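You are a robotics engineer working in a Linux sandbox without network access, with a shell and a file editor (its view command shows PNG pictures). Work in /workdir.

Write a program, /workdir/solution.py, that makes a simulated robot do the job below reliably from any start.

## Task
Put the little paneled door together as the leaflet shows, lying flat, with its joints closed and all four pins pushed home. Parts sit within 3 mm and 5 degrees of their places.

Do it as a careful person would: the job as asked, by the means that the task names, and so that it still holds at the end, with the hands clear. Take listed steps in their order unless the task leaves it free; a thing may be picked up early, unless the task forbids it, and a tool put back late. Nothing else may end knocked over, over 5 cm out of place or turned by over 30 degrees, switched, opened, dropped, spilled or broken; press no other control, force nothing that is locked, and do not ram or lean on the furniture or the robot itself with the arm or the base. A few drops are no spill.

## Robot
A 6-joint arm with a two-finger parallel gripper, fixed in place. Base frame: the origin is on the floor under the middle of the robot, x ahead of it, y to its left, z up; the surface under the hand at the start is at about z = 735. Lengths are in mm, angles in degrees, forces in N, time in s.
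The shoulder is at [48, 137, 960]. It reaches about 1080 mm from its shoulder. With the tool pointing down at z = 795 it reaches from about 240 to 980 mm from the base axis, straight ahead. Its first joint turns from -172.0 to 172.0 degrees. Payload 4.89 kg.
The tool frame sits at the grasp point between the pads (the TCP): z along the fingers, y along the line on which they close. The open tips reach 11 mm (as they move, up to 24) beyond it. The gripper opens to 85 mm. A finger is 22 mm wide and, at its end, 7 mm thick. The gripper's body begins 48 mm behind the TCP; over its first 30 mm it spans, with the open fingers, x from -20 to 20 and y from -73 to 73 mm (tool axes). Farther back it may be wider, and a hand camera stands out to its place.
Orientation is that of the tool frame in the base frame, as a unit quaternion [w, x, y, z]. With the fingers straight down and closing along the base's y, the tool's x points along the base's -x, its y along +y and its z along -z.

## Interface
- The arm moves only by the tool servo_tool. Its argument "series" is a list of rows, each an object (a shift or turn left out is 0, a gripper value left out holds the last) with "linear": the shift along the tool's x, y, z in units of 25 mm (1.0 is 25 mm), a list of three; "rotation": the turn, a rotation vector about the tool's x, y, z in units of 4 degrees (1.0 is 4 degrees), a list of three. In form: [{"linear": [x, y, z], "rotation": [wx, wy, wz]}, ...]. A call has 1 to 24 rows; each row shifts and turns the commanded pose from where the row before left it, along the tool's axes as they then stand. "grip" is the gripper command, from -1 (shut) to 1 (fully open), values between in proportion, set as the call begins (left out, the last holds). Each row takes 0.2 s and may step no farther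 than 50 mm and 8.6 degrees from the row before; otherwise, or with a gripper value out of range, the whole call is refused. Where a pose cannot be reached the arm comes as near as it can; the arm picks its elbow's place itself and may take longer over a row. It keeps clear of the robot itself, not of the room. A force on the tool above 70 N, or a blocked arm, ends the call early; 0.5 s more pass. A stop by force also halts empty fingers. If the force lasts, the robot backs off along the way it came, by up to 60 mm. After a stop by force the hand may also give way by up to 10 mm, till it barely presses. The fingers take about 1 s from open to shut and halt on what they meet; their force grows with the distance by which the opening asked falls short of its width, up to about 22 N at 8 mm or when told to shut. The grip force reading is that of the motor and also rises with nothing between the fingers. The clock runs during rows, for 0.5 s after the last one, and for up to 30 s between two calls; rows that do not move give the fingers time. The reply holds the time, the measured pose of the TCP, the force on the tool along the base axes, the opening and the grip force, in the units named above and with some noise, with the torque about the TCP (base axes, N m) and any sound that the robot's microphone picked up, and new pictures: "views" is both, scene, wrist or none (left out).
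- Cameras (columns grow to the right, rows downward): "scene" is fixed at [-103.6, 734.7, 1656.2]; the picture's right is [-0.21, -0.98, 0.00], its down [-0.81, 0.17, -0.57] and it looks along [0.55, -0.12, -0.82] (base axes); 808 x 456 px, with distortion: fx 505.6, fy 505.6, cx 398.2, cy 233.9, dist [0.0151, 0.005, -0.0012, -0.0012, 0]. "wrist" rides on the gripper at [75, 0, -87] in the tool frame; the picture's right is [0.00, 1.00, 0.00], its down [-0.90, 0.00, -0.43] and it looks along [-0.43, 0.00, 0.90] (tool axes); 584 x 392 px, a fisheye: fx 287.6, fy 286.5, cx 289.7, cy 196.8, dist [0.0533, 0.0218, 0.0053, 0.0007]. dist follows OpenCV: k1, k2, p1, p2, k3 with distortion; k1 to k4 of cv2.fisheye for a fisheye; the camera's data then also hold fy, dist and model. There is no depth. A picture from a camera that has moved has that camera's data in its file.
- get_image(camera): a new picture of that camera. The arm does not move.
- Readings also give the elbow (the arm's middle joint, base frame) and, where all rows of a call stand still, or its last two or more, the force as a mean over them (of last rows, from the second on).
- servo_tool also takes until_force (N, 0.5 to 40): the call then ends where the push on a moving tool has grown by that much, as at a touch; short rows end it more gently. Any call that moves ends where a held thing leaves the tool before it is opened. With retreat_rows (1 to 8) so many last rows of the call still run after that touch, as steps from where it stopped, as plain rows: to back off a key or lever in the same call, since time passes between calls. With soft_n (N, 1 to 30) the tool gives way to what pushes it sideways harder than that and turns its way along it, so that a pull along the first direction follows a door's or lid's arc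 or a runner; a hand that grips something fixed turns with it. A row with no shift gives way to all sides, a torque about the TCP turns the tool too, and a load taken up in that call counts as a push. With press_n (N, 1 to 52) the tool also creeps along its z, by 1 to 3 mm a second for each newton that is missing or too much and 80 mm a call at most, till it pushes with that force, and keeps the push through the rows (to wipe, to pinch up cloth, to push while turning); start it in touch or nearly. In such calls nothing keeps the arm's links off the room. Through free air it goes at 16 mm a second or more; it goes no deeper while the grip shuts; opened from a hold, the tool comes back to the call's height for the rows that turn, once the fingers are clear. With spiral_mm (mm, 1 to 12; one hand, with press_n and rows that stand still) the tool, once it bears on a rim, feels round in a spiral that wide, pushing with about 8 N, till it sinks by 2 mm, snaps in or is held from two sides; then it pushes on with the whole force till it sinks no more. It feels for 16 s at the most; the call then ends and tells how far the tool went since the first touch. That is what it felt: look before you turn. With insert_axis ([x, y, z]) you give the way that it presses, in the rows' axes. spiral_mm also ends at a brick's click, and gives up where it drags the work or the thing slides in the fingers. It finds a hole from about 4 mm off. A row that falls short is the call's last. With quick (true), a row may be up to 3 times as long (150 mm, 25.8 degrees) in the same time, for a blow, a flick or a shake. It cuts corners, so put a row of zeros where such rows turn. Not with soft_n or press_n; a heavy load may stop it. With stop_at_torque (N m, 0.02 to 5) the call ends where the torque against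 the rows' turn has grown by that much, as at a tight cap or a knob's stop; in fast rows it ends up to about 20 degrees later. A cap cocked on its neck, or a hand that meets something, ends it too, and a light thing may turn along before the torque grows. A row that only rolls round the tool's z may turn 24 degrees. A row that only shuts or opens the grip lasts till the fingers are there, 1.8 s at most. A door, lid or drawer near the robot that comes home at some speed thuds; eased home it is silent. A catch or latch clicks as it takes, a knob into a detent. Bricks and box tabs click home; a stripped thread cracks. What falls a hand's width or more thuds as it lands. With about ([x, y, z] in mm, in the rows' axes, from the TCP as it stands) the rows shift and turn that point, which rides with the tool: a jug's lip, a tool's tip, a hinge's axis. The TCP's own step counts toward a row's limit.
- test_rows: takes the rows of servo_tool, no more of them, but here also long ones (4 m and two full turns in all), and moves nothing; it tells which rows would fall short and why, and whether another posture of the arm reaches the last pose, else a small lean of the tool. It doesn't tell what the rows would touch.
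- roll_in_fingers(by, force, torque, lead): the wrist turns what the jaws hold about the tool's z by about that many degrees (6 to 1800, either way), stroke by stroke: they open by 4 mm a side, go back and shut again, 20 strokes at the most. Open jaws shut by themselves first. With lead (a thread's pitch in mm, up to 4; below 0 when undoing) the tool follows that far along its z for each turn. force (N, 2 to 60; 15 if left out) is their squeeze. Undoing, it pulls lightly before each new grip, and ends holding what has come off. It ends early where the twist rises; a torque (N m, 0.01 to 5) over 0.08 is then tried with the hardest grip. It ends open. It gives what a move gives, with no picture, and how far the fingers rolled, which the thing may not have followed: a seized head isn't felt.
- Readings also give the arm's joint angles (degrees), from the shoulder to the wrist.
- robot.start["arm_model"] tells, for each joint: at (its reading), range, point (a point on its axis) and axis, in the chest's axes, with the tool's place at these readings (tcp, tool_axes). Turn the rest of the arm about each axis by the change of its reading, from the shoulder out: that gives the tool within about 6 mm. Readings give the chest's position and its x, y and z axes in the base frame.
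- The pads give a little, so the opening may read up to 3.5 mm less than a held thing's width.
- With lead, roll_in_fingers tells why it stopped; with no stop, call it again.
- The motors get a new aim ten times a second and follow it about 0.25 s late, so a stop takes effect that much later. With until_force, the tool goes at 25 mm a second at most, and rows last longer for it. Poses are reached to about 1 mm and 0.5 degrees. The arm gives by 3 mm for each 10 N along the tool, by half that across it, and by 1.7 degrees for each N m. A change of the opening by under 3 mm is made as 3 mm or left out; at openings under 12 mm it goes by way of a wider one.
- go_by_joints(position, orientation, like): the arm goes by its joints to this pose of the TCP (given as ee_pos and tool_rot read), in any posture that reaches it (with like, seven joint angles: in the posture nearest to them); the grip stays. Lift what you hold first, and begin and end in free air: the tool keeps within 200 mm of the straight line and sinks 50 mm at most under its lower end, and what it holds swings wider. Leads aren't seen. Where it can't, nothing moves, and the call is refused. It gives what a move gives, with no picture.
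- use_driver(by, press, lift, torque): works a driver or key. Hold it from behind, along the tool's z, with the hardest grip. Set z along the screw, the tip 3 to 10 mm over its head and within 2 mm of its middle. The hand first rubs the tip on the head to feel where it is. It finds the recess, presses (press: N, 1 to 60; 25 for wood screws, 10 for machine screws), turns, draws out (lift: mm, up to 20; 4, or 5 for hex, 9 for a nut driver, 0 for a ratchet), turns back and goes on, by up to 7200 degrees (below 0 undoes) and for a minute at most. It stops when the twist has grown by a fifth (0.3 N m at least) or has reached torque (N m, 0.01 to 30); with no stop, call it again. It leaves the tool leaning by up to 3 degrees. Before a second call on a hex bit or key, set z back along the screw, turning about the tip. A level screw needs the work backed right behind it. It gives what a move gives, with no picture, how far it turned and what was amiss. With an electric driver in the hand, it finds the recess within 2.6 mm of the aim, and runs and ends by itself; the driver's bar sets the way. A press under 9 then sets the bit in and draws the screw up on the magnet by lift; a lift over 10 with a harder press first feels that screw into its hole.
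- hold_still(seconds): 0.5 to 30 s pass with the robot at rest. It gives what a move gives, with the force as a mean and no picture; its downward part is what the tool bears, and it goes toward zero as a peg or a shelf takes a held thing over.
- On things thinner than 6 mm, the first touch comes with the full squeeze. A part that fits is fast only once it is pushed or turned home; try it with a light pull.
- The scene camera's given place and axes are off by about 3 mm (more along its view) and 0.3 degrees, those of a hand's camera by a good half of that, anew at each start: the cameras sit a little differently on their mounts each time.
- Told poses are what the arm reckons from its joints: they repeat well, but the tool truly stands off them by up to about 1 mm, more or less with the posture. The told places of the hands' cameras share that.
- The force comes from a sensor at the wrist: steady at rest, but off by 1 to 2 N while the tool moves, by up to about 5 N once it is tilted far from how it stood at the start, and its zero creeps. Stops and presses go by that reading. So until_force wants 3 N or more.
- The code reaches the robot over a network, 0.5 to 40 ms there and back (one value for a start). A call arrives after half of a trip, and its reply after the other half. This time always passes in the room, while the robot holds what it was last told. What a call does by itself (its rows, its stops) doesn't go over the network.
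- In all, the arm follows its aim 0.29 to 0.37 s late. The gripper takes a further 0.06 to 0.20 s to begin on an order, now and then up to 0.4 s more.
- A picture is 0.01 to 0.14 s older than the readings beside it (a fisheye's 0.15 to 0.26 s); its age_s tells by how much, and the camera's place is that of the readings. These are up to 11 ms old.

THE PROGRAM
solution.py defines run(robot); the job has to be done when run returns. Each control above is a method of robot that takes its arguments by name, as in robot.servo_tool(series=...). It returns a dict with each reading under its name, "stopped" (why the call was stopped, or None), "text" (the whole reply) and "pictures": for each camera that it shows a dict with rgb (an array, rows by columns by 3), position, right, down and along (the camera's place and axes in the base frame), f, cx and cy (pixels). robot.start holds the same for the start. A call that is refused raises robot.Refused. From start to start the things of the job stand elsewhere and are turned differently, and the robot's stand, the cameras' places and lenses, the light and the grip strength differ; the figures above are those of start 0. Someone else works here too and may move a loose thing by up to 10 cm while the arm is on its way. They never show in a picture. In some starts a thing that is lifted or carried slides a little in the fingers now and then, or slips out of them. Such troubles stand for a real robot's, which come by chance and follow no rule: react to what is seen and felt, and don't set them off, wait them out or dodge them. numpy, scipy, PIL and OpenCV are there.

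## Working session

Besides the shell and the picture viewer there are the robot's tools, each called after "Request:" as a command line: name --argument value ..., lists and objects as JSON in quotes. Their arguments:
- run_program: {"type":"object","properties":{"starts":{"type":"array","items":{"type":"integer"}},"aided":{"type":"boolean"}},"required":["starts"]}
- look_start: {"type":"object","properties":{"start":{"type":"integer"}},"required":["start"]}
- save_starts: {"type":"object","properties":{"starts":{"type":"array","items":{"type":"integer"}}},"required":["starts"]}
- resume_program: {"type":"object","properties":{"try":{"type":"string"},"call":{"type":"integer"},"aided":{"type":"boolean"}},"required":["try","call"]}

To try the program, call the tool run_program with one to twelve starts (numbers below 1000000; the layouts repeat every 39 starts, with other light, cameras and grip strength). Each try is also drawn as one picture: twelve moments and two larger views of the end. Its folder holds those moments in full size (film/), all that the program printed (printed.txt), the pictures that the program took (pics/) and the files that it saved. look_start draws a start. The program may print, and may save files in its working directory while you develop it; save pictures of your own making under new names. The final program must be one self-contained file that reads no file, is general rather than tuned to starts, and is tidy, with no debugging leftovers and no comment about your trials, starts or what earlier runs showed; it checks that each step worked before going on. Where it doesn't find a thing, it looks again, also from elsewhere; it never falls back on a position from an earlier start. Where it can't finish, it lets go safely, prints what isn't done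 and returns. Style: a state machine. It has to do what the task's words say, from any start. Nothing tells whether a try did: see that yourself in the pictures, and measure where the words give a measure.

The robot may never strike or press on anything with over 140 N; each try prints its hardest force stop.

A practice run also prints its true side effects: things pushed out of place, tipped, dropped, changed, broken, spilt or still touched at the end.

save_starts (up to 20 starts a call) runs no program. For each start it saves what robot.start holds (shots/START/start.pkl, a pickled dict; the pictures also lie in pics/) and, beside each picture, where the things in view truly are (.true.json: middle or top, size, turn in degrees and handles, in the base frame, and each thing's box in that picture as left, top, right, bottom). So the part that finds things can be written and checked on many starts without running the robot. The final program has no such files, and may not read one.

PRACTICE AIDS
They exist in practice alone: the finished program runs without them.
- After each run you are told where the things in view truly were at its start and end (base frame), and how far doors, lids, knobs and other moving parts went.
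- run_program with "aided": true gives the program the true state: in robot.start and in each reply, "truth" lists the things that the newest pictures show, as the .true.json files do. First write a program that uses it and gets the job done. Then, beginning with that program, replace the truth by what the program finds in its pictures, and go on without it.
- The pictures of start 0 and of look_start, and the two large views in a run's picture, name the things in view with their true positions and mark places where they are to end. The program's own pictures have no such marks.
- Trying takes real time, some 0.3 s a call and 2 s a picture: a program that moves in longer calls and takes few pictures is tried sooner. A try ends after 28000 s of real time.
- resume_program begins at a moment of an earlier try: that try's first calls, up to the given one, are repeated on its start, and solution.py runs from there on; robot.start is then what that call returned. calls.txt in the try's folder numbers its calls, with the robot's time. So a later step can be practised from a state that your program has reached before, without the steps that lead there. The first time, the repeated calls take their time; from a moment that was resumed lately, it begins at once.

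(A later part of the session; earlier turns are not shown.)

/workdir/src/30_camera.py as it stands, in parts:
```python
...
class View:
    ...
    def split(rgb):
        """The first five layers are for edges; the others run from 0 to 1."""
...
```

Request:
run_program --starts '[310,311,312,313,314,315,316,317,318,319,320,321]'

```text
start 310: the program ran to its end; ended at 644 s after 329 calls; force stops 0; side effects: none; picture: runs/054_start310/film.png
truly, at the start (base frame, mm): knob stile middle [396.0, 444.0, 756.0], turned -48.0 degrees; drilled end rail middle [444.0, 566.0, 746.0], turned 26.0 degrees; drilled end rail middle [730.0, 357.0, 746.0], turned -56.0 degrees; double-grooved rail middle [587.0, 430.0, 746.0], turned -113.0 degrees; raised panel middle [458.0, 722.0, 746.0], turned -156.0 degrees; raised panel middle [561.0, 255.0, 746.0], turned -137.0 degrees; walnut pin middle [240.0, 480.0, 742.0], turned -155.0 degrees; walnut pin middle [139.0, 664.0, 751.0], turned -118.0 degrees; walnut pin middle [287.0, 701.0, 751.0], turned 118.0 degrees; walnut pin middle [491.0, 317.0, 751.0], turned 124.0 degrees; pin holder middle [254.0, 600.0, 750.0], turned -56.0 degrees; hinge stile middle [578.0, 576.0, 746.0], turned -51.0 degrees
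truly, at the end (base frame, mm): knob stile middle [478.0, 494.0, 756.0], turned 129.0 degrees; drilled end rail middle [472.0, 605.0, 746.0], turned -51.0 degrees; drilled end rail middle [585.0, 464.0, 746.0], turned 129.0 degrees; double-grooved rail middle [529.0, 535.0, 746.0], turned -51.0 degrees; raised panel middle [502.0, 570.0, 746.0], turned 128.0 degrees; raised panel middle [557.0, 500.0, 746.0], turned -51.0 degrees; walnut pin middle [426.0, 568.0, 753.0], turned -153.0 degrees; walnut pin middle [538.0, 427.0, 753.0], turned -154.0 degrees; walnut pin middle [520.0, 643.0, 753.0], turned 96.0 degrees; walnut pin middle [632.0, 502.0, 753.0], turned 147.0 degrees; hinge stile middle [579.0, 575.0, 746.0], turned -51.0 degrees; pin holder middle [254.0, 600.0, 750.0], turned -56.0 degrees; leaflet middle [702.0, 749.0, 868.0], turned -51.0 degrees
truly, parts that move: brown mailer right inner wall turns from 90 (shut) to 0 (open) degrees: -0 at the start, -0 to -0 on the way, -0 at the end; brown mailer right wall top turns from 90 (shut) to 0 (open) degrees: -0 at the start, -0 to -0 on the way, -0 at the end; brown mailer right front ear turns from 90 (shut) to 0 (open) degrees: -0 at the start, -0 to -0 on the way, -0 at the end; brown mailer right outer wall turns from 90 (shut) to 0 (open) degrees: -0 at the start, -0 to -0 on the way, -0 at the end
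While fitting the three rails: a move ended early (stopped in row 4: the held thing left the tool; the commanded pose is now the measured one).
The door is put together.

start 311: the program ran to its end; ended at 615 s after 310 calls; force stops 0; side effects: none; picture: runs/054_start311/film.png
truly, at the start (base frame, mm): knob stile middle [434.0, 287.0, 756.0], turned -39.0 degrees; drilled end rail middle [310.0, 604.0, 746.0], turned 46.0 degrees; drilled end rail middle [620.0, 273.0, 746.0], turned 170.0 degrees; double-grooved rail middle [585.0, 420.0, 746.0], turned -48.0 degrees; raised panel middle [299.0, 727.0, 746.0], turned 34.0 degrees; raised panel middle [431.0, 442.0, 746.0], turned 8.0 degrees; walnut pin middle [391.0, 611.0, 751.0], turned 75.0 degrees; walnut pin middle [267.0, 544.0, 751.0], turned 112.0 degrees; walnut pin middle [197.0, 740.0, 751.0], turned 44.0 degrees; walnut pin middle [169.0, 708.0, 751.0], turned -49.0 degrees; turned spacer middle [617.0, 116.0, 755.0], turned -51.0 degrees; large drill bushing middle [702.0, 159.0, 757.0], turned -51.0 degrees; turned spacer middle [650.0, 50.0, 755.0], turned -51.0 degrees; medium drill bushing middle [723.0, 203.0, 757.0], turned -51.0 degrees; small drill bushing middle [728.0, 126.0, 757.0], turned -51.0 degrees; small drill bushing middle [749.0, 170.0, 757.0], turned -52.0 degrees
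truly, at the end (base frame, mm): knob stile middle [407.0, 494.0, 756.0], turned 129.0 degrees; drilled end rail middle [401.0, 606.0, 746.0], turned -51.0 degrees; drilled end rail middle [514.0, 465.0, 746.0], turned 129.0 degrees; double-grooved rail middle [457.0, 535.0, 746.0], turned -51.0 degrees; raised panel middle [429.0, 571.0, 746.0], turned -52.0 degrees; raised panel middle [485.0, 500.0, 746.0], turned -51.0 degrees; walnut pin middle [354.0, 567.0, 753.0], turned 63.0 degrees; walnut pin middle [560.0, 502.0, 753.0], turned 91.0 degrees; walnut pin middle [448.0, 643.0, 753.0], turned 7.0 degrees; walnut pin middle [467.0, 427.0, 753.0], turned -85.0 degrees; hinge stile middle [508.0, 576.0, 746.0], turned -51.0 degrees; pin holder middle [197.0, 604.0, 750.0], turned -51.0 degrees; leaflet middle [652.0, 646.0, 868.0], turned -47.0 degrees
truly, parts that move: brown mailer right inner wall turns from 90 (shut) to 0 (open) degrees: -0 at the start, -0 to -0 on the way, -0 at the end; brown mailer right wall top turns from 90 (shut) to 0 (open) degrees: -0 at the start, -0 to -0 on the way, -0 at the end; brown mailer right back ear turns from 90 (shut) to 0 (open) degrees: 0 at the start, 0 to 0 on the way, 0 at the end; brown mailer right outer wall turns from 90 (shut) to 0 (open) degrees: -0 at the start, -0 to -0 on the way, -0 at the end; brown mailer right front ear turns from 90 (shut) to 0 (open) degrees: -0 at the start, -0 to -0 on the way, -0 at the end
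While sliding in the two panels: the fingers do not get hold of the knob stile.
The door is put together.

start 312: the program ran to its end; ended at 670 s after 328 calls; force stops 0; side effects: none; picture: runs/054_start312/film.png
truly, at the start (base frame, mm): knob stile middle [492.0, 579.0, 756.0], turned -138.0 degrees; drilled end rail middle [394.0, 835.0, 746.0], turned -43.0 degrees; drilled end rail middle [728.0, 525.0, 746.0], turned -10.0 degrees; double-grooved rail middle [612.0, 589.0, 746.0], turned -58.0 degrees; raised panel middle [285.0, 953.0, 746.0], turned 62.0 degrees; raised panel middle [552.0, 393.0, 746.0], turned 16.0 degrees; walnut pin middle [425.0, 610.0, 751.0], turned -23.0 degrees; walnut pin middle [241.0, 665.0, 751.0], turned 123.0 degrees; walnut pin middle [347.0, 642.0, 751.0], turned 156.0 degrees; walnut pin middle [323.0, 615.0, 751.0], turned -24.0 degrees; pin holder middle [233.0, 781.0, 750.0], turned -51.0 degrees
truly, at the end (base frame, mm): knob stile middle [442.0, 671.0, 756.0], turned 129.0 degrees; drilled end rail middle [437.0, 782.0, 746.0], turned -52.0 degrees; drilled end rail middle [549.0, 641.0, 746.0], turned 129.0 degrees; double-grooved rail middle [493.0, 711.0, 746.0], turned -51.0 degrees; raised panel middle [466.0, 746.0, 746.0], turned -52.0 degrees; raised panel middle [522.0, 676.0, 746.0], turned -51.0 degrees; walnut pin middle [484.0, 819.0, 753.0], turned -37.0 degrees; walnut pin middle [502.0, 603.0, 753.0], turned 102.0 degrees; walnut pin middle [596.0, 678.0, 753.0], turned 135.0 degrees; walnut pin middle [389.0, 744.0, 753.0], turned -49.0 degrees; hinge stile middle [544.0, 752.0, 746.0], turned -51.0 degrees; pin holder middle [233.0, 781.0, 750.0], turned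 -52.0 degrees; leaflet middle [660.0, 885.0, 868.0], turned -50.0 degrees
truly, parts that move: brown mailer right inner wall turns from 90 (shut) to 0 (open) degrees: -0 at the start, -0 to -0 on the way, -0 at the end; brown mailer right wall top turns from 90 (shut) to 0 (open) degrees: -0 at the start, -0 to -0 on the way, -0 at the end; brown mailer right back ear turns from 90 (shut) to 0 (open) degrees: 0 at the start, 0 to 0 on the way, 0 at the end
While fitting the three rails: the fingers do not get hold of the end rail.
The door is put together.

start 313: the program ran to its end; ended at 2602 s after 998 calls; force stops 0; side effects: door pin3 on the floor; picture: runs/054_start313/film.png
truly, at the start (base frame, mm): knob stile middle [377.0, 450.0, 756.0], turned 124.0 degrees; drilled end rail middle [407.0, 552.0, 746.0], turned 50.0 degrees; drilled end rail middle [753.0, 318.0, 746.0], turned 1.0 degrees; double-grooved rail middle [602.0, 390.0, 746.0], turned -178.0 degrees; raised panel middle [250.0, 765.0, 746.0], turned 72.0 degrees; raised panel middle [541.0, 218.0, 746.0], turned -11.0 degrees; walnut pin middle [307.0, 689.0, 751.0], turned 135.0 degrees; walnut pin middle [407.0, 834.0, 751.0], turned -43.0 degrees; walnut pin middle [176.0, 687.0, 751.0], turned 45.0 degrees; walnut pin middle [480.0, 445.0, 751.0], turned -87.0 degrees; pin holder middle [268.0, 604.0, 750.0], turned -51.0 degrees
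truly, at the end (base frame, mm): drilled end rail middle [472.0, 606.0, 746.0], turned -52.0 degrees; raised panel middle [501.0, 571.0, 746.0], turned 129.0 degrees; walnut pin middle [518.0, 644.0, 753.0], turned -65.0 degrees; walnut pin middle [295.0, 269.0, 6.0], turned -178.0 degrees; medium drill bushing middle [794.0, 203.0, 757.0], turned -51.0 degrees; small drill bushing middle [820.0, 170.0, 757.0], turned -52.0 degrees; large drill bushing middle [772.0, 159.0, 757.0], turned -51.0 degrees; bushing holder middle [803.0, 156.0, 748.0], turned -51.0 degrees; small drill bushing middle [799.0, 126.0, 757.0], turned -51.0 degrees; medium drill bushing middle [846.0, 137.0, 757.0], turned -51.0 degrees; turned spacer middle [688.0, 116.0, 755.0], turned -51.0 degrees; turned spacer middle [721.0, 50.0, 755.0], turned -51.0 degrees; jig bed middle [935.0, -41.0, 790.0], turned -51.0 degrees; jig fence middle [1014.0, 22.0, 751.0], turned -50.0 degrees; guide bar middle [841.0, -116.0, 745.0], turned -53.0 degrees; leaflet middle [1178.0, 152.0, 868.0], turned -51.0 degrees
truly, parts that move: brown mailer right inner wall turns from 90 (shut) to 0 (open) degrees: -0 at the start, -0 to -0 on the way, -0 at the end; brown mailer right wall top turns from 90 (shut) to 0 (open) degrees: -0 at the start, -0 to -0 on the way, -0 at the end; brown mailer right outer wall turns from 90 (shut) to 0 (open) degrees: -0 at the start, -0 to -0 on the way, -0 at the end; brown mailer right front ear turns from 90 (shut) to 0 (open) degrees: -0 at the start, -0 to -0 on the way, -0 at the end; brown mailer right back ear turns from 90 (shut) to 0 (open) degrees: 0 at the start, 0 to 0 on the way, 0 at the end; brown mailer right lid wing turns from 90 (shut) to 0 (open)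 degrees: 0 at the start, 0 to 0 on the way, 0 at the end
While fitting the knob stile: a move ended early (stopped in row 6: the held thing left the tool; the commanded pose is now the measured one).
While pinning the knob side: a move ended early (stopped in row 13: the held thing left the tool; the commanded pose is now the measured one).
While pinning the knob side: a move ended early (stopped in row 24: the held thing left the tool; the commanded pose is now the measured one).
While pinning the knob side: a pin is not to be seen.
While pinning the knob side: a pin is not to be seen.
While pinning the knob side: a pin is not to be seen.
While pinning the knob side: a pin is not to be seen.
While pinning the knob side: a pin is not to be seen.
While pinning the knob side: a pin is not to be seen.
While pinning the knob side: a pin is not to be seen.
While pinning the knob side: a pin is not to be seen.
While pinning the knob side: a pin is not to be seen.
Not done: pin

start 314: the program ran to its end; ended at 602 s after 303 calls; force stops 0; side effects: none; picture: runs/054_start314/film.png
truly, at the start (base frame, mm): knob stile middle [420.0, 489.0, 756.0], turned -134.0 degrees; drilled end rail middle [426.0, 669.0, 746.0], turned 124.0 degrees; drilled end rail middle [749.0, 277.0, 746.0], turned 124.0 degrees; double-grooved rail middle [666.0, 418.0, 746.0], turned -61.0 degrees; raised panel middle [356.0, 830.0, 746.0], turned 50.0 degrees; raised panel middle [495.0, 324.0, 746.0], turned 43.0 degrees; walnut pin middle [365.0, 525.0, 751.0], turned -73.0 degrees; walnut pin middle [543.0, 470.0, 751.0], turned 33.0 degrees; walnut pin middle [283.0, 485.0, 751.0], turned 132.0 degrees; walnut pin middle [281.0, 786.0, 751.0], turned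 65.0 degrees; turned spacer middle [688.0, 116.0, 755.0], turned -51.0 degrees; large drill bushing middle [772.0, 159.0, 757.0], turned -51.0 degrees; medium drill bushing middle [794.0, 203.0, 757.0], turned -51.0 degrees; hinge stile middle [578.0, 576.0, 746.0], turned -51.0 degrees; turned spacer middle [721.0, 50.0, 755.0], turned -51.0 degrees; small drill bushing middle [799.0, 126.0, 757.0], turned -51.0 degrees
truly, at the end (base frame, mm): knob stile middle [477.0, 494.0, 756.0], turned 128.0 degrees; drilled end rail middle [472.0, 605.0, 746.0], turned -51.0 degrees; drilled end rail middle [584.0, 464.0, 746.0], turned 129.0 degrees; double-grooved rail middle [528.0, 535.0, 746.0], turned -51.0 degrees; raised panel middle [501.0, 571.0, 746.0], turned -51.0 degrees; raised panel middle [557.0, 500.0, 746.0], turned 128.0 degrees; walnut pin middle [426.0, 567.0, 753.0], turned -71.0 degrees; walnut pin middle [519.0, 643.0, 753.0], turned 50.0 degrees; walnut pin middle [632.0, 502.0, 753.0], turned 125.0 degrees; walnut pin middle [537.0, 426.0, 753.0], turned 44.0 degrees; hinge stile middle [579.0, 576.0, 746.0], turned -52.0 degrees; pin holder middle [269.0, 603.0, 750.0], turned -52.0 degrees; leaflet middle [692.0, 728.0, 868.0], turned -57.0 degrees
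truly, parts that move: brown mailer right inner wall turns from 90 (shut) to 0 (open) degrees: -0 at the start, -0 to -0 on the way, -0 at the end; brown mailer right wall top turns from 90 (shut) to 0 (open) degrees: -0 at the start, -0 to -0 on the way, -0 at the end; brown mailer right outer wall turns from 90 (shut) to 0 (open) degrees: -0 at the start, -0 to -0 on the way, -0 at the end; brown mailer right back ear turns from 90 (shut) to 0 (open) degrees: 0 at the start, 0 to 0 on the way, 0 at the end; brown mailer right lid wing turns from 90 (shut) to 0 (open) degrees: 0 at the start, 0 to 0 on the way, 0 at the end
The door is put together.

start 315: the program ran to its end; ended at 1124 s after 508 calls; force stops 0; side effects: none; picture: runs/054_start315/film.png
truly, at the start (base frame, mm): knob stile middle [325.0, 470.0, 756.0], turned 122.0 degrees; drilled end rail middle [297.0, 696.0, 746.0], turned -141.0 degrees; drilled end rail middle [658.0, 411.0, 746.0], turned 133.0 degrees; double-grooved rail middle [585.0, 467.0, 746.0], turned 159.0 degrees; raised panel middle [204.0, 839.0, 746.0], turned -152.0 degrees; raised panel middle [449.0, 536.0, 746.0], turned 130.0 degrees; walnut pin middle [347.0, 762.0, 751.0], turned 27.0 degrees; walnut pin middle [257.0, 638.0, 751.0], turned 42.0 degrees; walnut pin middle [39.0, 753.0, 751.0], turned -151.0 degrees; walnut pin middle [63.0, 778.0, 751.0], turned 86.0 degrees; turned spacer middle [582.0, 222.0, 755.0], turned -51.0 degrees; turned spacer middle [615.0, 157.0, 755.0], turned -51.0 degrees; large drill bushing middle [666.0, 265.0, 757.0], turned -51.0 degrees; small drill bushing middle [693.0, 232.0, 757.0], turned -51.0 degrees; medium drill bushing middle [688.0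, 309.0, 757.0], turned -51.0 degrees; bushing holder middle [697.0, 263.0, 748.0], turned -51.0 degrees
truly, at the end (base frame, mm): knob stile middle [371.0, 601.0, 756.0], turned 129.0 degrees; drilled end rail middle [478.0, 571.0, 746.0], turned 129.0 degrees; drilled end rail middle [366.0, 712.0, 746.0], turned -51.0 degrees; double-grooved rail middle [422.0, 642.0, 746.0], turned 129.0 degrees; raised panel middle [395.0, 677.0, 746.0], turned 128.0 degrees; raised panel middle [450.0, 608.0, 746.0], turned 128.0 degrees; walnut pin middle [524.0, 609.0, 753.0], turned -2.0 degrees; walnut pin middle [412.0, 750.0, 753.0], turned -156.0 degrees; walnut pin middle [431.0, 534.0, 753.0], turned 173.0 degrees; walnut pin middle [318.0, 674.0, 753.0], turned 50.0 degrees; hinge stile middle [472.0, 682.0, 746.0], turned -51.0 degrees; pin holder middle [162.0, 710.0, 750.0], turned -51.0 degrees; leaflet middle [557.0, 848.0, 868.0], turned -53.0 degrees
truly, parts that move: brown mailer right inner wall turns from 90 (shut) to 0 (open) degrees: -0 at the start, -0 to -0 on the way, -0 at the end; brown mailer right outer wall turns from 90 (shut) to 0 (open) degrees: -0 at the start, -0 to -0 on the way, -0 at the end; brown mailer right back ear turns from 90 (shut) to 0 (open) degrees: 0 at the start, 0 to 0 on the way, 0 at the end; brown mailer right wall top turns from 90 (shut) to 0 (open) degrees: -0 at the start, -0 to -0 on the way, -0 at the end; brown mailer right lid wing turns from 90 (shut) to 0 (open) degrees: 0 at the start, 0 to 0 on the way, 0 at the end; brown mailer right front ear turns from 90 (shut) to 0 (open) degrees: -0 at the start, -0 to -0 on the way, -0 at the end
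While fitting the three rails: the end rail is not where it was.
While fitting the three rails: a move ended early (stopped in row 7: the held thing left the tool; the commanded pose is now the measured one).
While fitting the three rails: the pin is not in the fingers.
While pinning the hinge side: a move ended early (stopped in row 9: the held thing left the tool; the commanded pose is now the measured one).
While sliding in the two panels: a move ended early (stopped in row 4: the held thing left the tool; the commanded pose is now the measured one).
The door is put together.

start 316: the program ran to its end; ended at 640 s after 327 calls; force stops 0; side effects: none; picture: runs/054_start316/film.png
truly, at the start (base frame, mm): knob stile middle [381.0, 398.0, 756.0], turned -37.0 degrees; drilled end rail middle [421.0, 604.0, 746.0], turned 31.0 degrees; drilled end rail middle [733.0, 326.0, 746.0], turned 132.0 degrees; double-grooved rail middle [673.0, 361.0, 746.0], turned -51.0 degrees; raised panel middle [216.0, 639.0, 746.0], turned -63.0 degrees; raised panel middle [535.0, 236.0, 746.0], turned 24.0 degrees; walnut pin middle [505.0, 719.0, 751.0], turned -9.0 degrees; walnut pin middle [567.0, 467.0, 751.0], turned 131.0 degrees; walnut pin middle [629.0, 428.0, 751.0], turned -119.0 degrees; walnut pin middle [543.0, 446.0, 751.0], turned -46.0 degrees; hinge stile middle [613.0, 540.0, 746.0], turned -51.0 degrees; pin holder middle [303.0, 569.0, 750.0], turned -51.0 degrees
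truly, at the end (base frame, mm): knob stile middle [513.0, 458.0, 756.0], turned 128.0 degrees; drilled end rail middle [507.0, 570.0, 746.0], turned -51.0 degrees; drilled end rail middle [620.0, 429.0, 746.0], turned 129.0 degrees; double-grooved rail middle [564.0, 500.0, 746.0], turned -51.0 degrees; raised panel middle [536.0, 535.0, 746.0], turned -51.0 degrees; raised panel middle [592.0, 465.0, 746.0], turned 129.0 degrees; walnut pin middle [666.0, 467.0, 753.0], turned -16.0 degrees; walnut pin middle [461.0, 532.0, 753.0], turned 133.0 degrees; walnut pin middle [572.0, 391.0, 753.0], turned -102.0 degrees; walnut pin middle [554.0, 608.0, 753.0], turned -30.0 degrees; hinge stile middle [614.0, 540.0, 746.0], turned -51.0 degrees; pin holder middle [303.0, 568.0, 750.0], turned -51.0 degrees; leaflet middle [706.0, 743.0, 868.0], turned -53.0 degrees
truly, parts that move: brown mailer right inner wall turns from 90 (shut) to 0 (open) degrees: -0 at the start, -0 to -0 on the way, -0 at the end; brown mailer right wall top turns from 90 (shut) to 0 (open) degrees: -0 at the start, -0 to -0 on the way, -0 at the end; brown mailer right front ear turns from 90 (shut) to 0 (open) degrees: -0 at the start, -0 to -0 on the way, -0 at the end
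The door is put together.

start 317: the program ran to its end; ended at 685 s after 337 calls; force stops 0; side effects: none; picture: runs/054_start317/film.png
truly, at the start (base frame, mm): knob stile middle [246.0, 524.0, 756.0], turned -67.0 degrees; drilled end rail middle [278.0, 783.0, 746.0], turned 160.0 degrees; drilled end rail middle [554.0, 406.0, 746.0], turned 130.0 degrees; double-grooved rail middle [415.0, 550.0, 746.0], turned -140.0 degrees; raised panel middle [209.0, 916.0, 746.0], turned 95.0 degrees; raised panel middle [415.0, 412.0, 746.0], turned -175.0 degrees; walnut pin middle [325.0, 672.0, 751.0], turned -112.0 degrees; walnut pin middle [84.0, 757.0, 751.0], turned 11.0 degrees; walnut pin middle [280.0, 671.0, 751.0], turned 147.0 degrees; walnut pin middle [111.0, 811.0, 751.0], turned 32.0 degrees; pin holder middle [126.0, 675.0, 750.0], turned -51.0 degrees
truly, at the end (base frame, mm): knob stile middle [335.0, 566.0, 756.0], turned 129.0 degrees; drilled end rail middle [330.0, 676.0, 746.0], turned -51.0 degrees; drilled end rail middle [442.0, 536.0, 746.0], turned 129.0 degrees; double-grooved rail middle [386.0, 606.0, 746.0], turned 129.0 degrees; raised panel middle [360.0, 641.0, 746.0], turned 129.0 degrees; raised panel middle [415.0, 571.0, 746.0], turned 129.0 degrees; walnut pin middle [489.0, 573.0, 753.0], turned -138.0 degrees; walnut pin middle [283.0, 639.0, 753.0], turned -25.0 degrees; walnut pin middle [377.0, 714.0, 753.0], turned 117.0 degrees; walnut pin middle [396.0, 498.0, 753.0], turned -4.0 degrees; hinge stile middle [437.0, 647.0, 746.0], turned -51.0 degrees; pin holder middle [127.0, 674.0, 750.0], turned -51.0 degrees; leaflet middle [547.0, 794.0, 868.0], turned -46.0 degrees
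truly, parts that move: brown mailer right inner wall turns from 90 (shut) to 0 (open) degrees: -0 at the start, -0 to -0 on the way, -0 at the end; brown mailer right wall top turns from 90 (shut) to 0 (open) degrees: -0 at the start, -0 to -0 on the way, -0 at the end; brown mailer right back ear turns from 90 (shut) to 0 (open) degrees: 0 at the start, 0 to 0 on the way, 0 at the end; brown mailer right lid wing turns from 90 (shut) to 0 (open) degrees: 0 at the start, 0 to 0 on the way, 0 at the end; brown mailer right outer wall turns from 90 (shut) to 0 (open) degrees: -0 at the start, -0 to -0 on the way, -0 at the end
While fitting the three rails: the fingers do not get hold of the middle rail.
The door is put together.

start 318: the program ran to its end; ended at 690 s after 334 calls; force stops 0; side effects: none; picture: runs/054_start318/film.png
truly, at the start (base frame, mm): knob stile middle [635.0, -185.0, 756.0], turned 120.0 degrees; drilled end rail middle [604.0, 125.0, 746.0], turned -32.0 degrees; drilled end rail middle [811.0, -324.0, 746.0], turned 168.0 degrees; double-grooved rail middle [953.0, -155.0, 746.0], turned 32.0 degrees; raised panel middle [694.0, 278.0, 746.0], turned -95.0 degrees; raised panel middle [763.0, -111.0, 746.0], turned 145.0 degrees; walnut pin middle [527.0, 261.0, 751.0], turned 86.0 degrees; walnut pin middle [427.0, 135.0, 751.0], turned 94.0 degrees; walnut pin middle [690.0, 106.0, 751.0], turned -130.0 degrees; walnut pin middle [609.0, -24.0, 751.0], turned -39.0 degrees; pin holder middle [480.0, 38.0, 750.0], turned -51.0 degrees; cherry sample middle [395.0, 290.0, 743.0], turned -54.0 degrees; hinge stile middle [790.0, 10.0, 746.0], turned -51.0 degrees; oak sample middle [445.0, 387.0,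 743.0], turned -45.0 degrees
truly, at the end (base frame, mm): knob stile middle [689.0, -70.0, 756.0], turned 128.0 degrees; drilled end rail middle [684.0, 40.0, 746.0], turned -52.0 degrees; drilled end rail middle [796.0, -101.0, 746.0], turned 128.0 degrees; double-grooved rail middle [740.0, -30.0, 746.0], turned 128.0 degrees; raised panel middle [768.0, -66.0, 746.0], turned -51.0 degrees; raised panel middle [713.0, 5.0, 746.0], turned 128.0 degrees; walnut pin middle [731.0, 77.0, 753.0], turned 110.0 degrees; walnut pin middle [749.0, -138.0, 753.0], turned 132.0 degrees; walnut pin middle [637.0, 3.0, 753.0], turned -83.0 degrees; walnut pin middle [844.0, -64.0, 753.0], turned 9.0 degrees; hinge stile middle [791.0, 10.0, 746.0], turned -51.0 degrees; pin holder middle [480.0, 37.0, 750.0], turned -51.0 degrees; leaflet middle [952.0, 97.0, 868.0], turned -53.0 degrees
truly, parts that move: brown mailer right inner wall turns from 90 (shut) to 0 (open) degrees: -0 at the start, -0 to -0 on the way, -0 at the end; brown mailer right wall top turns from 90 (shut) to 0 (open) degrees: -0 at the start, -0 to -0 on the way, -0 at the end; brown mailer right back ear turns from 90 (shut) to 0 (open) degrees: 0 at the start, 0 to 0 on the way, 0 at the end; brown mailer right lid wing turns from 90 (shut) to 0 (open) degrees: 0 at the start, 0 to 0 on the way, 0 at the end; brown mailer right outer wall turns from 90 (shut) to 0 (open) degrees: -0 at the start, -0 to -0 on the way, -0 at the end
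While fitting the three rails: the fingers meet something on their way down.
The door is put together.

start 319: the program ran to its end; ended at 526 s after 273 calls; force stops 0; side effects: none; picture: runs/054_start319/film.png
truly, at the start (base frame, mm): knob stile middle [455.0, 510.0, 756.0], turned -140.0 degrees; drilled end rail middle [461.0, 692.0, 746.0], turned -45.0 degrees; drilled end rail middle [784.0, 320.0, 746.0], turned -113.0 degrees; double-grooved rail middle [569.0, 434.0, 746.0], turned -101.0 degrees; raised panel middle [363.0, 750.0, 746.0], turned 28.0 degrees; raised panel middle [675.0, 252.0, 746.0], turned -140.0 degrees; walnut pin middle [467.0, 762.0, 751.0], turned 133.0 degrees; walnut pin middle [406.0, 558.0, 751.0], turned 114.0 degrees; walnut pin middle [463.0, 331.0, 751.0], turned -27.0 degrees; walnut pin middle [284.0, 566.0, 751.0], turned -39.0 degrees; hinge stile middle [649.0, 576.0, 746.0], turned -51.0 degrees; turned spacer middle [759.0, 116.0, 755.0], turned -51.0 degrees; pin holder middle [339.0, 604.0, 750.0], turned -51.0 degrees; large drill bushing middle [843.0, 159.0, 757.0], turned -51.0 degrees; medium drill bushing middle [864.0, 203.0, 757.0], turned -51.0 degrees
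truly, at the end (base frame, mm): knob stile middle [548.0, 494.0, 756.0], turned 128.0 degrees; drilled end rail middle [543.0, 606.0, 746.0], turned -51.0 degrees; drilled end rail middle [655.0, 465.0, 746.0], turned 129.0 degrees; double-grooved rail middle [599.0, 535.0, 746.0], turned -51.0 degrees; raised panel middle [572.0, 570.0, 746.0], turned -51.0 degrees; raised panel middle [628.0, 500.0, 746.0], turned -51.0 degrees; walnut pin middle [590.0, 643.0, 753.0], turned 112.0 degrees; walnut pin middle [496.0, 568.0, 753.0], turned 108.0 degrees; walnut pin middle [702.0, 502.0, 753.0], turned -18.0 degrees; walnut pin middle [608.0, 427.0, 753.0], turned -61.0 degrees; hinge stile middle [650.0, 576.0, 746.0], turned -51.0 degrees; pin holder middle [339.0, 604.0, 750.0], turned -51.0 degrees; leaflet middle [749.0, 702.0, 868.0], turned -45.0 degrees
truly, parts that move: brown mailer right inner wall turns from 90 (shut) to 0 (open) degrees: -0 at the start, -0 to -0 on the way, -0 at the end; brown mailer right wall top turns from 90 (shut) to 0 (open) degrees: -0 at the start, -0 to -0 on the way, -0 at the end; brown mailer right outer wall turns from 90 (shut) to 0 (open) degrees: -0 at the start, -0 to -0 on the way, -0 at the end
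The door is put together.

start 320: the program ran to its end; ended at 596 s after 306 calls; force stops 0; side effects: none; picture: runs/054_start320/film.png
truly, at the start (base frame, mm): knob stile middle [492.0, 506.0, 756.0], turned -128.0 degrees; drilled end rail middle [334.0, 843.0, 746.0], turned 59.0 degrees; drilled end rail middle [614.0, 311.0, 746.0], turned -51.0 degrees; double-grooved rail middle [636.0, 470.0, 746.0], turned -57.0 degrees; raised panel middle [385.0, 684.0, 746.0], turned -72.0 degrees; raised panel middle [509.0, 375.0, 746.0], turned -24.0 degrees; walnut pin middle [291.0, 630.0, 751.0], turned 44.0 degrees; walnut pin middle [388.0, 964.0, 751.0], turned -71.0 degrees; walnut pin middle [238.0, 786.0, 751.0], turned -151.0 degrees; walnut pin middle [198.0, 615.0, 751.0], turned -77.0 degrees; pin holder middle [233.0, 710.0, 750.0], turned -51.0 degrees
truly, at the end (base frame, mm): knob stile middle [442.0, 601.0, 756.0], turned 129.0 degrees; drilled end rail middle [436.0, 712.0, 746.0], turned -51.0 degrees; drilled end rail middle [548.0, 571.0, 746.0], turned 129.0 degrees; double-grooved rail middle [492.0, 642.0, 746.0], turned -51.0 degrees; raised panel middle [521.0, 607.0, 746.0], turned -51.0 degrees; raised panel middle [464.0, 677.0, 746.0], turned -51.0 degrees; walnut pin middle [596.0, 609.0, 753.0], turned 22.0 degrees; walnut pin middle [483.0, 750.0, 753.0], turned -92.0 degrees; walnut pin middle [389.0, 674.0, 753.0], turned 174.0 degrees; walnut pin middle [502.0, 533.0, 753.0], turned -98.0 degrees; hinge stile middle [543.0, 682.0, 746.0], turned -51.0 degrees; pin holder middle [233.0, 710.0, 750.0], turned -51.0 degrees; leaflet middle [638.0, 818.0, 868.0], turned -47.0 degrees
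truly, parts that move: brown mailer right inner wall turns from 90 (shut) to 0 (open) degrees: -0 at the start, -0 to -0 on the way, -0 at the end; brown mailer right wall top turns from 90 (shut) to 0 (open) degrees: -0 at the start, -0 to -0 on the way, -0 at the end; brown mailer right outer wall turns from 90 (shut) to 0 (open) degrees: -0 at the start, -0 to -0 on the way, -0 at the end; brown mailer right lid wing turns from 90 (shut) to 0 (open) degrees: 0 at the start, 0 to 0 on the way, 0 at the end; brown mailer right back ear turns from 90 (shut) to 0 (open) degrees: 0 at the start, 0 to 0 on the way, 0 at the end
While fitting the knob stile: the fingers do not get hold of the knob stile.
The door is put together.

start 321: the program ran to its end; ended at 659 s after 334 calls; force stops 0; side effects: none; picture: runs/054_start321/film.png
truly, at the start (base frame, mm): knob stile middle [370.0, 510.0, 756.0], turned 123.0 degrees; drilled end rail middle [490.0, 843.0, 746.0], turned -46.0 degrees; drilled end rail middle [745.0, 416.0, 746.0], turned -45.0 degrees; double-grooved rail middle [567.0, 547.0, 746.0], turned -143.0 degrees; raised panel middle [315.0, 863.0, 746.0], turned 41.0 degrees; raised panel middle [563.0, 400.0, 746.0], turned -65.0 degrees; walnut pin middle [187.0, 699.0, 751.0], turned 160.0 degrees; walnut pin middle [391.0, 391.0, 751.0], turned 56.0 degrees; walnut pin middle [444.0, 602.0, 751.0], turned -176.0 degrees; walnut pin middle [523.0, 778.0, 751.0], turned -70.0 degrees; pin holder middle [268.0, 675.0, 750.0], turned -51.0 degrees
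truly, at the end (base frame, mm): knob stile middle [476.0, 567.0, 756.0], turned 129.0 degrees; drilled end rail middle [471.0, 677.0, 746.0], turned -52.0 degrees; drilled end rail middle [583.0, 536.0, 746.0], turned 128.0 degrees; double-grooved rail middle [527.0, 607.0, 746.0], turned -51.0 degrees; raised panel middle [501.0, 642.0, 746.0], turned -51.0 degrees; raised panel middle [556.0, 572.0, 746.0], turned -51.0 degrees; walnut pin middle [424.0, 640.0, 753.0], turned 108.0 degrees; walnut pin middle [536.0, 499.0, 753.0], turned 65.0 degrees; walnut pin middle [518.0, 714.0, 753.0], turned -175.0 degrees; walnut pin middle [630.0, 573.0, 753.0], turned -76.0 degrees; hinge stile middle [578.0, 647.0, 746.0], turned -51.0 degrees; pin holder middle [268.0, 674.0, 750.0], turned -51.0 degrees; leaflet middle [750.0, 741.0, 868.0], turned -48.0 degrees
truly, parts that move: brown mailer right inner wall turns from 90 (shut) to 0 (open) degrees: -0 at the start, -0 to -0 on the way, -0 at the end; brown mailer right wall top turns from 90 (shut) to 0 (open) degrees: -0 at the start, -0 to -0 on the way, -0 at the end; brown mailer right back ear turns from 90 (shut) to 0 (open) degrees: 0 at the start, 0 to 0 on the way, 0 at the end; brown mailer right front ear turns from 90 (shut) to 0 (open) degrees: -0 at the start, -0 to -0 on the way, -0 at the end
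While fitting the three rails: the fingers do not get hold of the end rail.
While pinning the knob side: a move ended early (stopped in row 14: the held thing left the tool; the commanded pose is now the measured one).
The door is put together.
```

```bash
cd /workdir; cp solution.py final_054.py; python3 - <<'E'
t=[l.split() for l in open('runs/054_start313/calls.txt')];T=[float(x[1]) for x in t]
print([(i+1,T[i],round(T[i]-T[i-1],1),round(T[i+1]-T[i],1),round(T[i+2]-T[i+1],1)) for i in range(250,420) if T[i]-T[i-1]>5.2 and T[i+1]-T[i]<1.9 and T[i+2]-T[i+1]<1.1])
E
cat > solution.py <<'E'
import numpy as np,time,cv2
def run(robot):
    s=robot.start;print(s['ee_pos'],s['tool_rot'],s['stopped'])
    ims=[]
    for i in range(12):
        ims.append([robot.get_image(camera=c)['pictures'][c]['rgb'] for c in ('wrist','scene')]);time.sleep(0.25)
    for k in (0,1):
        a=np.array([im[k] for im in ims]).astype(np.float32);m=np.median(a,0);d=np.abs(a-m).sum(-1);d=np.array([cv2.GaussianBlur(x,(0,0),1.5) for x in d])
        j=d.argmax(0);out=np.where((d.max(0)>40)[...,None],np.take_along_axis(a,j[None,...,None].repeat(3,-1),0)[0],m)
        cv2.imwrite(f'trail{k}.png',out[...,::-1].astype(np.uint8))
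E
for r in 306 308; do f=runs/053_start$r/trace.txt; n=$(grep -n "SETBACK a move" $f | cut -d: -f1); sed -n "$((n-4)),$((n))p" $f | cut -c1-130; sed -n "$((n+1)),$((n+22))p" $f | grep -E "examined" | cut -c1-120; done
```

```text
[(296, 628.8, 5.6, 1.6, 0.9), (306, 654.1, 5.2, 0.9, 1.0), (326, 695.8, 5.4, 1.5, 0.9), (357, 775.8, 5.5, 1.1, 0.9), (374, 840.9, 5.6, 1.7, 0.9), (381, 859.0, 5.5, 1.8, 0.9), (388, 877.3, 5.5, 1.7, 0.9), (401, 912.6, 5.6, 1.7, 0.9)]
288  577s   look pin(-289.2,-236.8,z0.0,t0) L1.00
290  582s     move ok miss [ 0.2 -0.3 -0.1] F [ 0. -0. -0.] op33.9
291  583s     grip 14.0 30N
293  587s     move STOP stopped in row 7: the held thing left th miss [-322.   -23.    -0.5] F [ 1. -0. -1.] op0.0
293  587s SETBACK a move ended early (stopped in row 7: the held thing left the tool; the commanded pose is now the measured one) 
316  647s   examined pin(-274.1,-131.0,z7.0,t90) L0.92
300  578s   look pin(-278.8,-274.6,z0.0,t0) L1.00
302  582s     move ok miss [0.1 0.  0.5] F [0. 0. 1.] op34.4
303  583s     grip 14.0 23N
305  588s     move STOP stopped in row 13: the held thing left t miss [-306.   -20.6    0.6] F [ 0. -0.  1.] op0.0
305  588s SETBACK a move ended early (stopped in row 13: the held thing left the tool; the commanded pose is now the measured one)
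328  644s   examined pin(-251.8,-131.3,z3.0,t79) L0.92
```

Request:
resume_program --try "054_start313" --call 326

```text
start 313: the program ran to its end; ended at 700 s after 24 calls; force stops 0; side effects: door pin3 on the floor; picture: runs/055_start313/film.png
truly, at the start (base frame, mm): knob stile middle [377.0, 450.0, 756.0], turned 124.0 degrees; drilled end rail middle [407.0, 552.0, 746.0], turned 50.0 degrees; drilled end rail middle [753.0, 318.0, 746.0], turned 1.0 degrees; double-grooved rail middle [602.0, 390.0, 746.0], turned -178.0 degrees; raised panel middle [250.0, 765.0, 746.0], turned 72.0 degrees; raised panel middle [541.0, 218.0, 746.0], turned -11.0 degrees; walnut pin middle [307.0, 689.0, 751.0], turned 135.0 degrees; walnut pin middle [407.0, 834.0, 751.0], turned -43.0 degrees; walnut pin middle [176.0, 687.0, 751.0], turned 45.0 degrees; walnut pin middle [480.0, 445.0, 751.0], turned -87.0 degrees; pin holder middle [268.0, 604.0, 750.0], turned -51.0 degrees
truly, at the end (base frame, mm): knob stile middle [477.0, 495.0, 756.0], turned 129.0 degrees; drilled end rail middle [472.0, 606.0, 746.0], turned -52.0 degrees; drilled end rail middle [584.0, 465.0, 746.0], turned 129.0 degrees; double-grooved rail middle [528.0, 536.0, 746.0], turned 129.0 degrees; raised panel middle [501.0, 571.0, 746.0], turned 129.0 degrees; raised panel middle [555.0, 501.0, 746.0], turned -52.0 degrees; walnut pin middle [631.0, 503.0, 753.0], turned 115.0 degrees; walnut pin middle [295.0, 269.0, 6.0], turned -178.0 degrees; walnut pin middle [424.0, 568.0, 753.0], turned 27.0 degrees; hinge stile middle [578.0, 576.0, 746.0], turned -51.0 degrees; pin holder middle [268.0, 604.0, 750.0], turned -51.0 degrees; leaflet middle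 [699.0, 730.0, 868.0], turned -50.0 degrees; turned spacer middle [688.0, 116.0, 755.0], turned -51.0 degrees; medium drill bushing middle [794.0, 203.0, 757.0], turned -51.0 degrees; large drill bushing middle [772.0, 159.0, 757.0], turned -51.0 degrees; bushing holder middle [803.0, 156.0, 748.0], turned -51.0 degrees
truly, parts that move: brown mailer right inner wall turns from 90 (shut) to 0 (open) degrees: -0 at the start, -0 to -0 on the way, -0 at the end; brown mailer right wall top turns from 90 (shut) to 0 (open) degrees: -0 at the start, -0 to -0 on the way, -0 at the end; brown mailer right outer wall turns from 90 (shut) to 0 (open) degrees: -0 at the start, -0 to -0 on the way, -0 at the end; brown mailer right front ear turns from 90 (shut) to 0 (open) degrees: -0 at the start, -0 to -0 on the way, -0 at the end
[490.5, 444.0, 838.9] [-0.001, -0.331, 0.944, 0.0] stopped in row 24: the held thing left the tool; the commanded pose is now the measured one
```

```bash
cd /workdir && cp final_054.py solution.py && python3 - <<'E'
import cv2,numpy as np
a=cv2.imread('runs/055_start313/trail0.png');b=cv2.imread('runs/055_start313/trail1.png')
b=cv2.resize(b[40:300,330:700],None,fx=1.5,fy=1.5)
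h=max(a.shape[0],b.shape[0]);pad=lambda i:np.pad(i,((0,h-i.shape[0]),(0,0),(0,0)))
cv2.imwrite('v/a.png',np.hstack([pad(a),pad(b)]))
E
```

```text
(no output)
```

View /workdir/v/a.png

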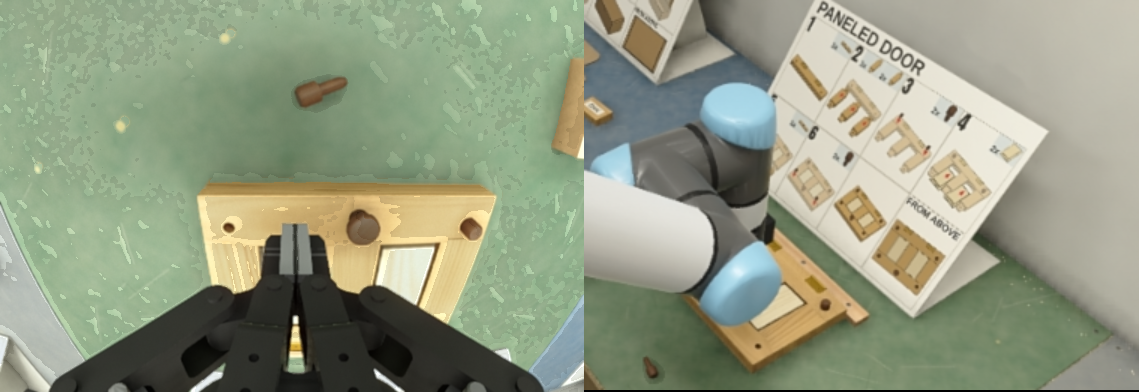

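```bash
cd /workdir && cat > solution.py <<'E'
import numpy as np,time,cv2
def run(robot):
    U=np.array([[0.624,-0.781],[0.781,0.624]]);O=np.array([578,576]);ps=[]
    for i in range(16):
        r=robot.get_image(camera='wrist');ps.append(r['pictures']['wrist'])
        if i==0: print(list(r),r['text'][:150])
        time.sleep(0.02)
    for p in ps:
        a=cv2.GaussianBlur(p['rgb'].astype(np.float32),(0,0),1.5)[:175,150:480];m=(a[...,0]-a[...,1]>12)
        if m.sum()<30: print('-');continue
        y,x=np.nonzero(m);q=cv2.fisheye.undistortPoints(np.array([[[x.mean()+150,y.mean()]]]),np.array([[p['f'],0,p['cx']],[0,p['fy'],p['cy']],[0,0,1]]),np.array(p['dist']))[0,0]
        d=q[0]*np.array(p['right'])+q[1]*np.array(p['down'])+np.array(p['along']);c=np.array(p['position']);w=c+d*(742-c[2])/d[2]
        print(m.sum(),(U@(w[:2]-O)).round(1),p.get('age_s'))
    print(robot.hold_still(seconds=0.5)['time_s'],robot.start['time_s'])
E
```

```text
(no output)
```

Request:
resume_program --try "054_start313" --call 326

```text
start 313: the program ran to its end; ended at 698 s after 17 calls; force stops 0; side effects: door pin3 is still touched; picture: runs/056_start313/film.png
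truly, at the start (base frame, mm): knob stile middle [377.0, 450.0, 756.0], turned 124.0 degrees; drilled end rail middle [407.0, 552.0, 746.0], turned 50.0 degrees; drilled end rail middle [753.0, 318.0, 746.0], turned 1.0 degrees; double-grooved rail middle [602.0, 390.0, 746.0], turned -178.0 degrees; raised panel middle [250.0, 765.0, 746.0], turned 72.0 degrees; raised panel middle [541.0, 218.0, 746.0], turned -11.0 degrees; walnut pin middle [307.0, 689.0, 751.0], turned 135.0 degrees; walnut pin middle [407.0, 834.0, 751.0], turned -43.0 degrees; walnut pin middle [176.0, 687.0, 751.0], turned 45.0 degrees; walnut pin middle [480.0, 445.0, 751.0], turned -87.0 degrees; pin holder middle [268.0, 604.0, 750.0], turned -51.0 degrees
truly, at the end (base frame, mm): knob stile middle [477.0, 495.0, 756.0], turned 129.0 degrees; drilled end rail middle [472.0, 606.0, 746.0], turned -52.0 degrees; drilled end rail middle [584.0, 465.0, 746.0], turned 129.0 degrees; double-grooved rail middle [528.0, 536.0, 746.0], turned 129.0 degrees; raised panel middle [501.0, 571.0, 746.0], turned 129.0 degrees; raised panel middle [555.0, 501.0, 746.0], turned -52.0 degrees; walnut pin middle [631.0, 503.0, 753.0], turned 115.0 degrees; walnut pin middle [492.0, 444.0, 809.0], turned 8.0 degrees; walnut pin middle [424.0, 568.0, 753.0], turned 27.0 degrees; hinge stile middle [578.0, 576.0, 746.0], turned -51.0 degrees; pin holder middle [268.0, 604.0, 750.0], turned -51.0 degrees; leaflet middle [699.0, 730.0, 868.0], turned -50.0 degrees; turned spacer middle [688.0, 116.0, 755.0], turned -51.0 degrees; medium drill bushing middle [794.0, 203.0, 757.0], turned -51.0 degrees; large drill bushing middle [772.0, 159.0, 757.0], turned -51.0 degrees; bushing holder middle [803.0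, 156.0, 748.0], turned -51.0 degrees
['stopped', 'text', 'taken', 'pictures'] taken
-
-
-
-
-
-
-
-
-
-
-
-
-
-
-
-
698.0 695.9
```

```bash
cd /workdir && cp final_054.py solution.py
```

```text
(no output)
```

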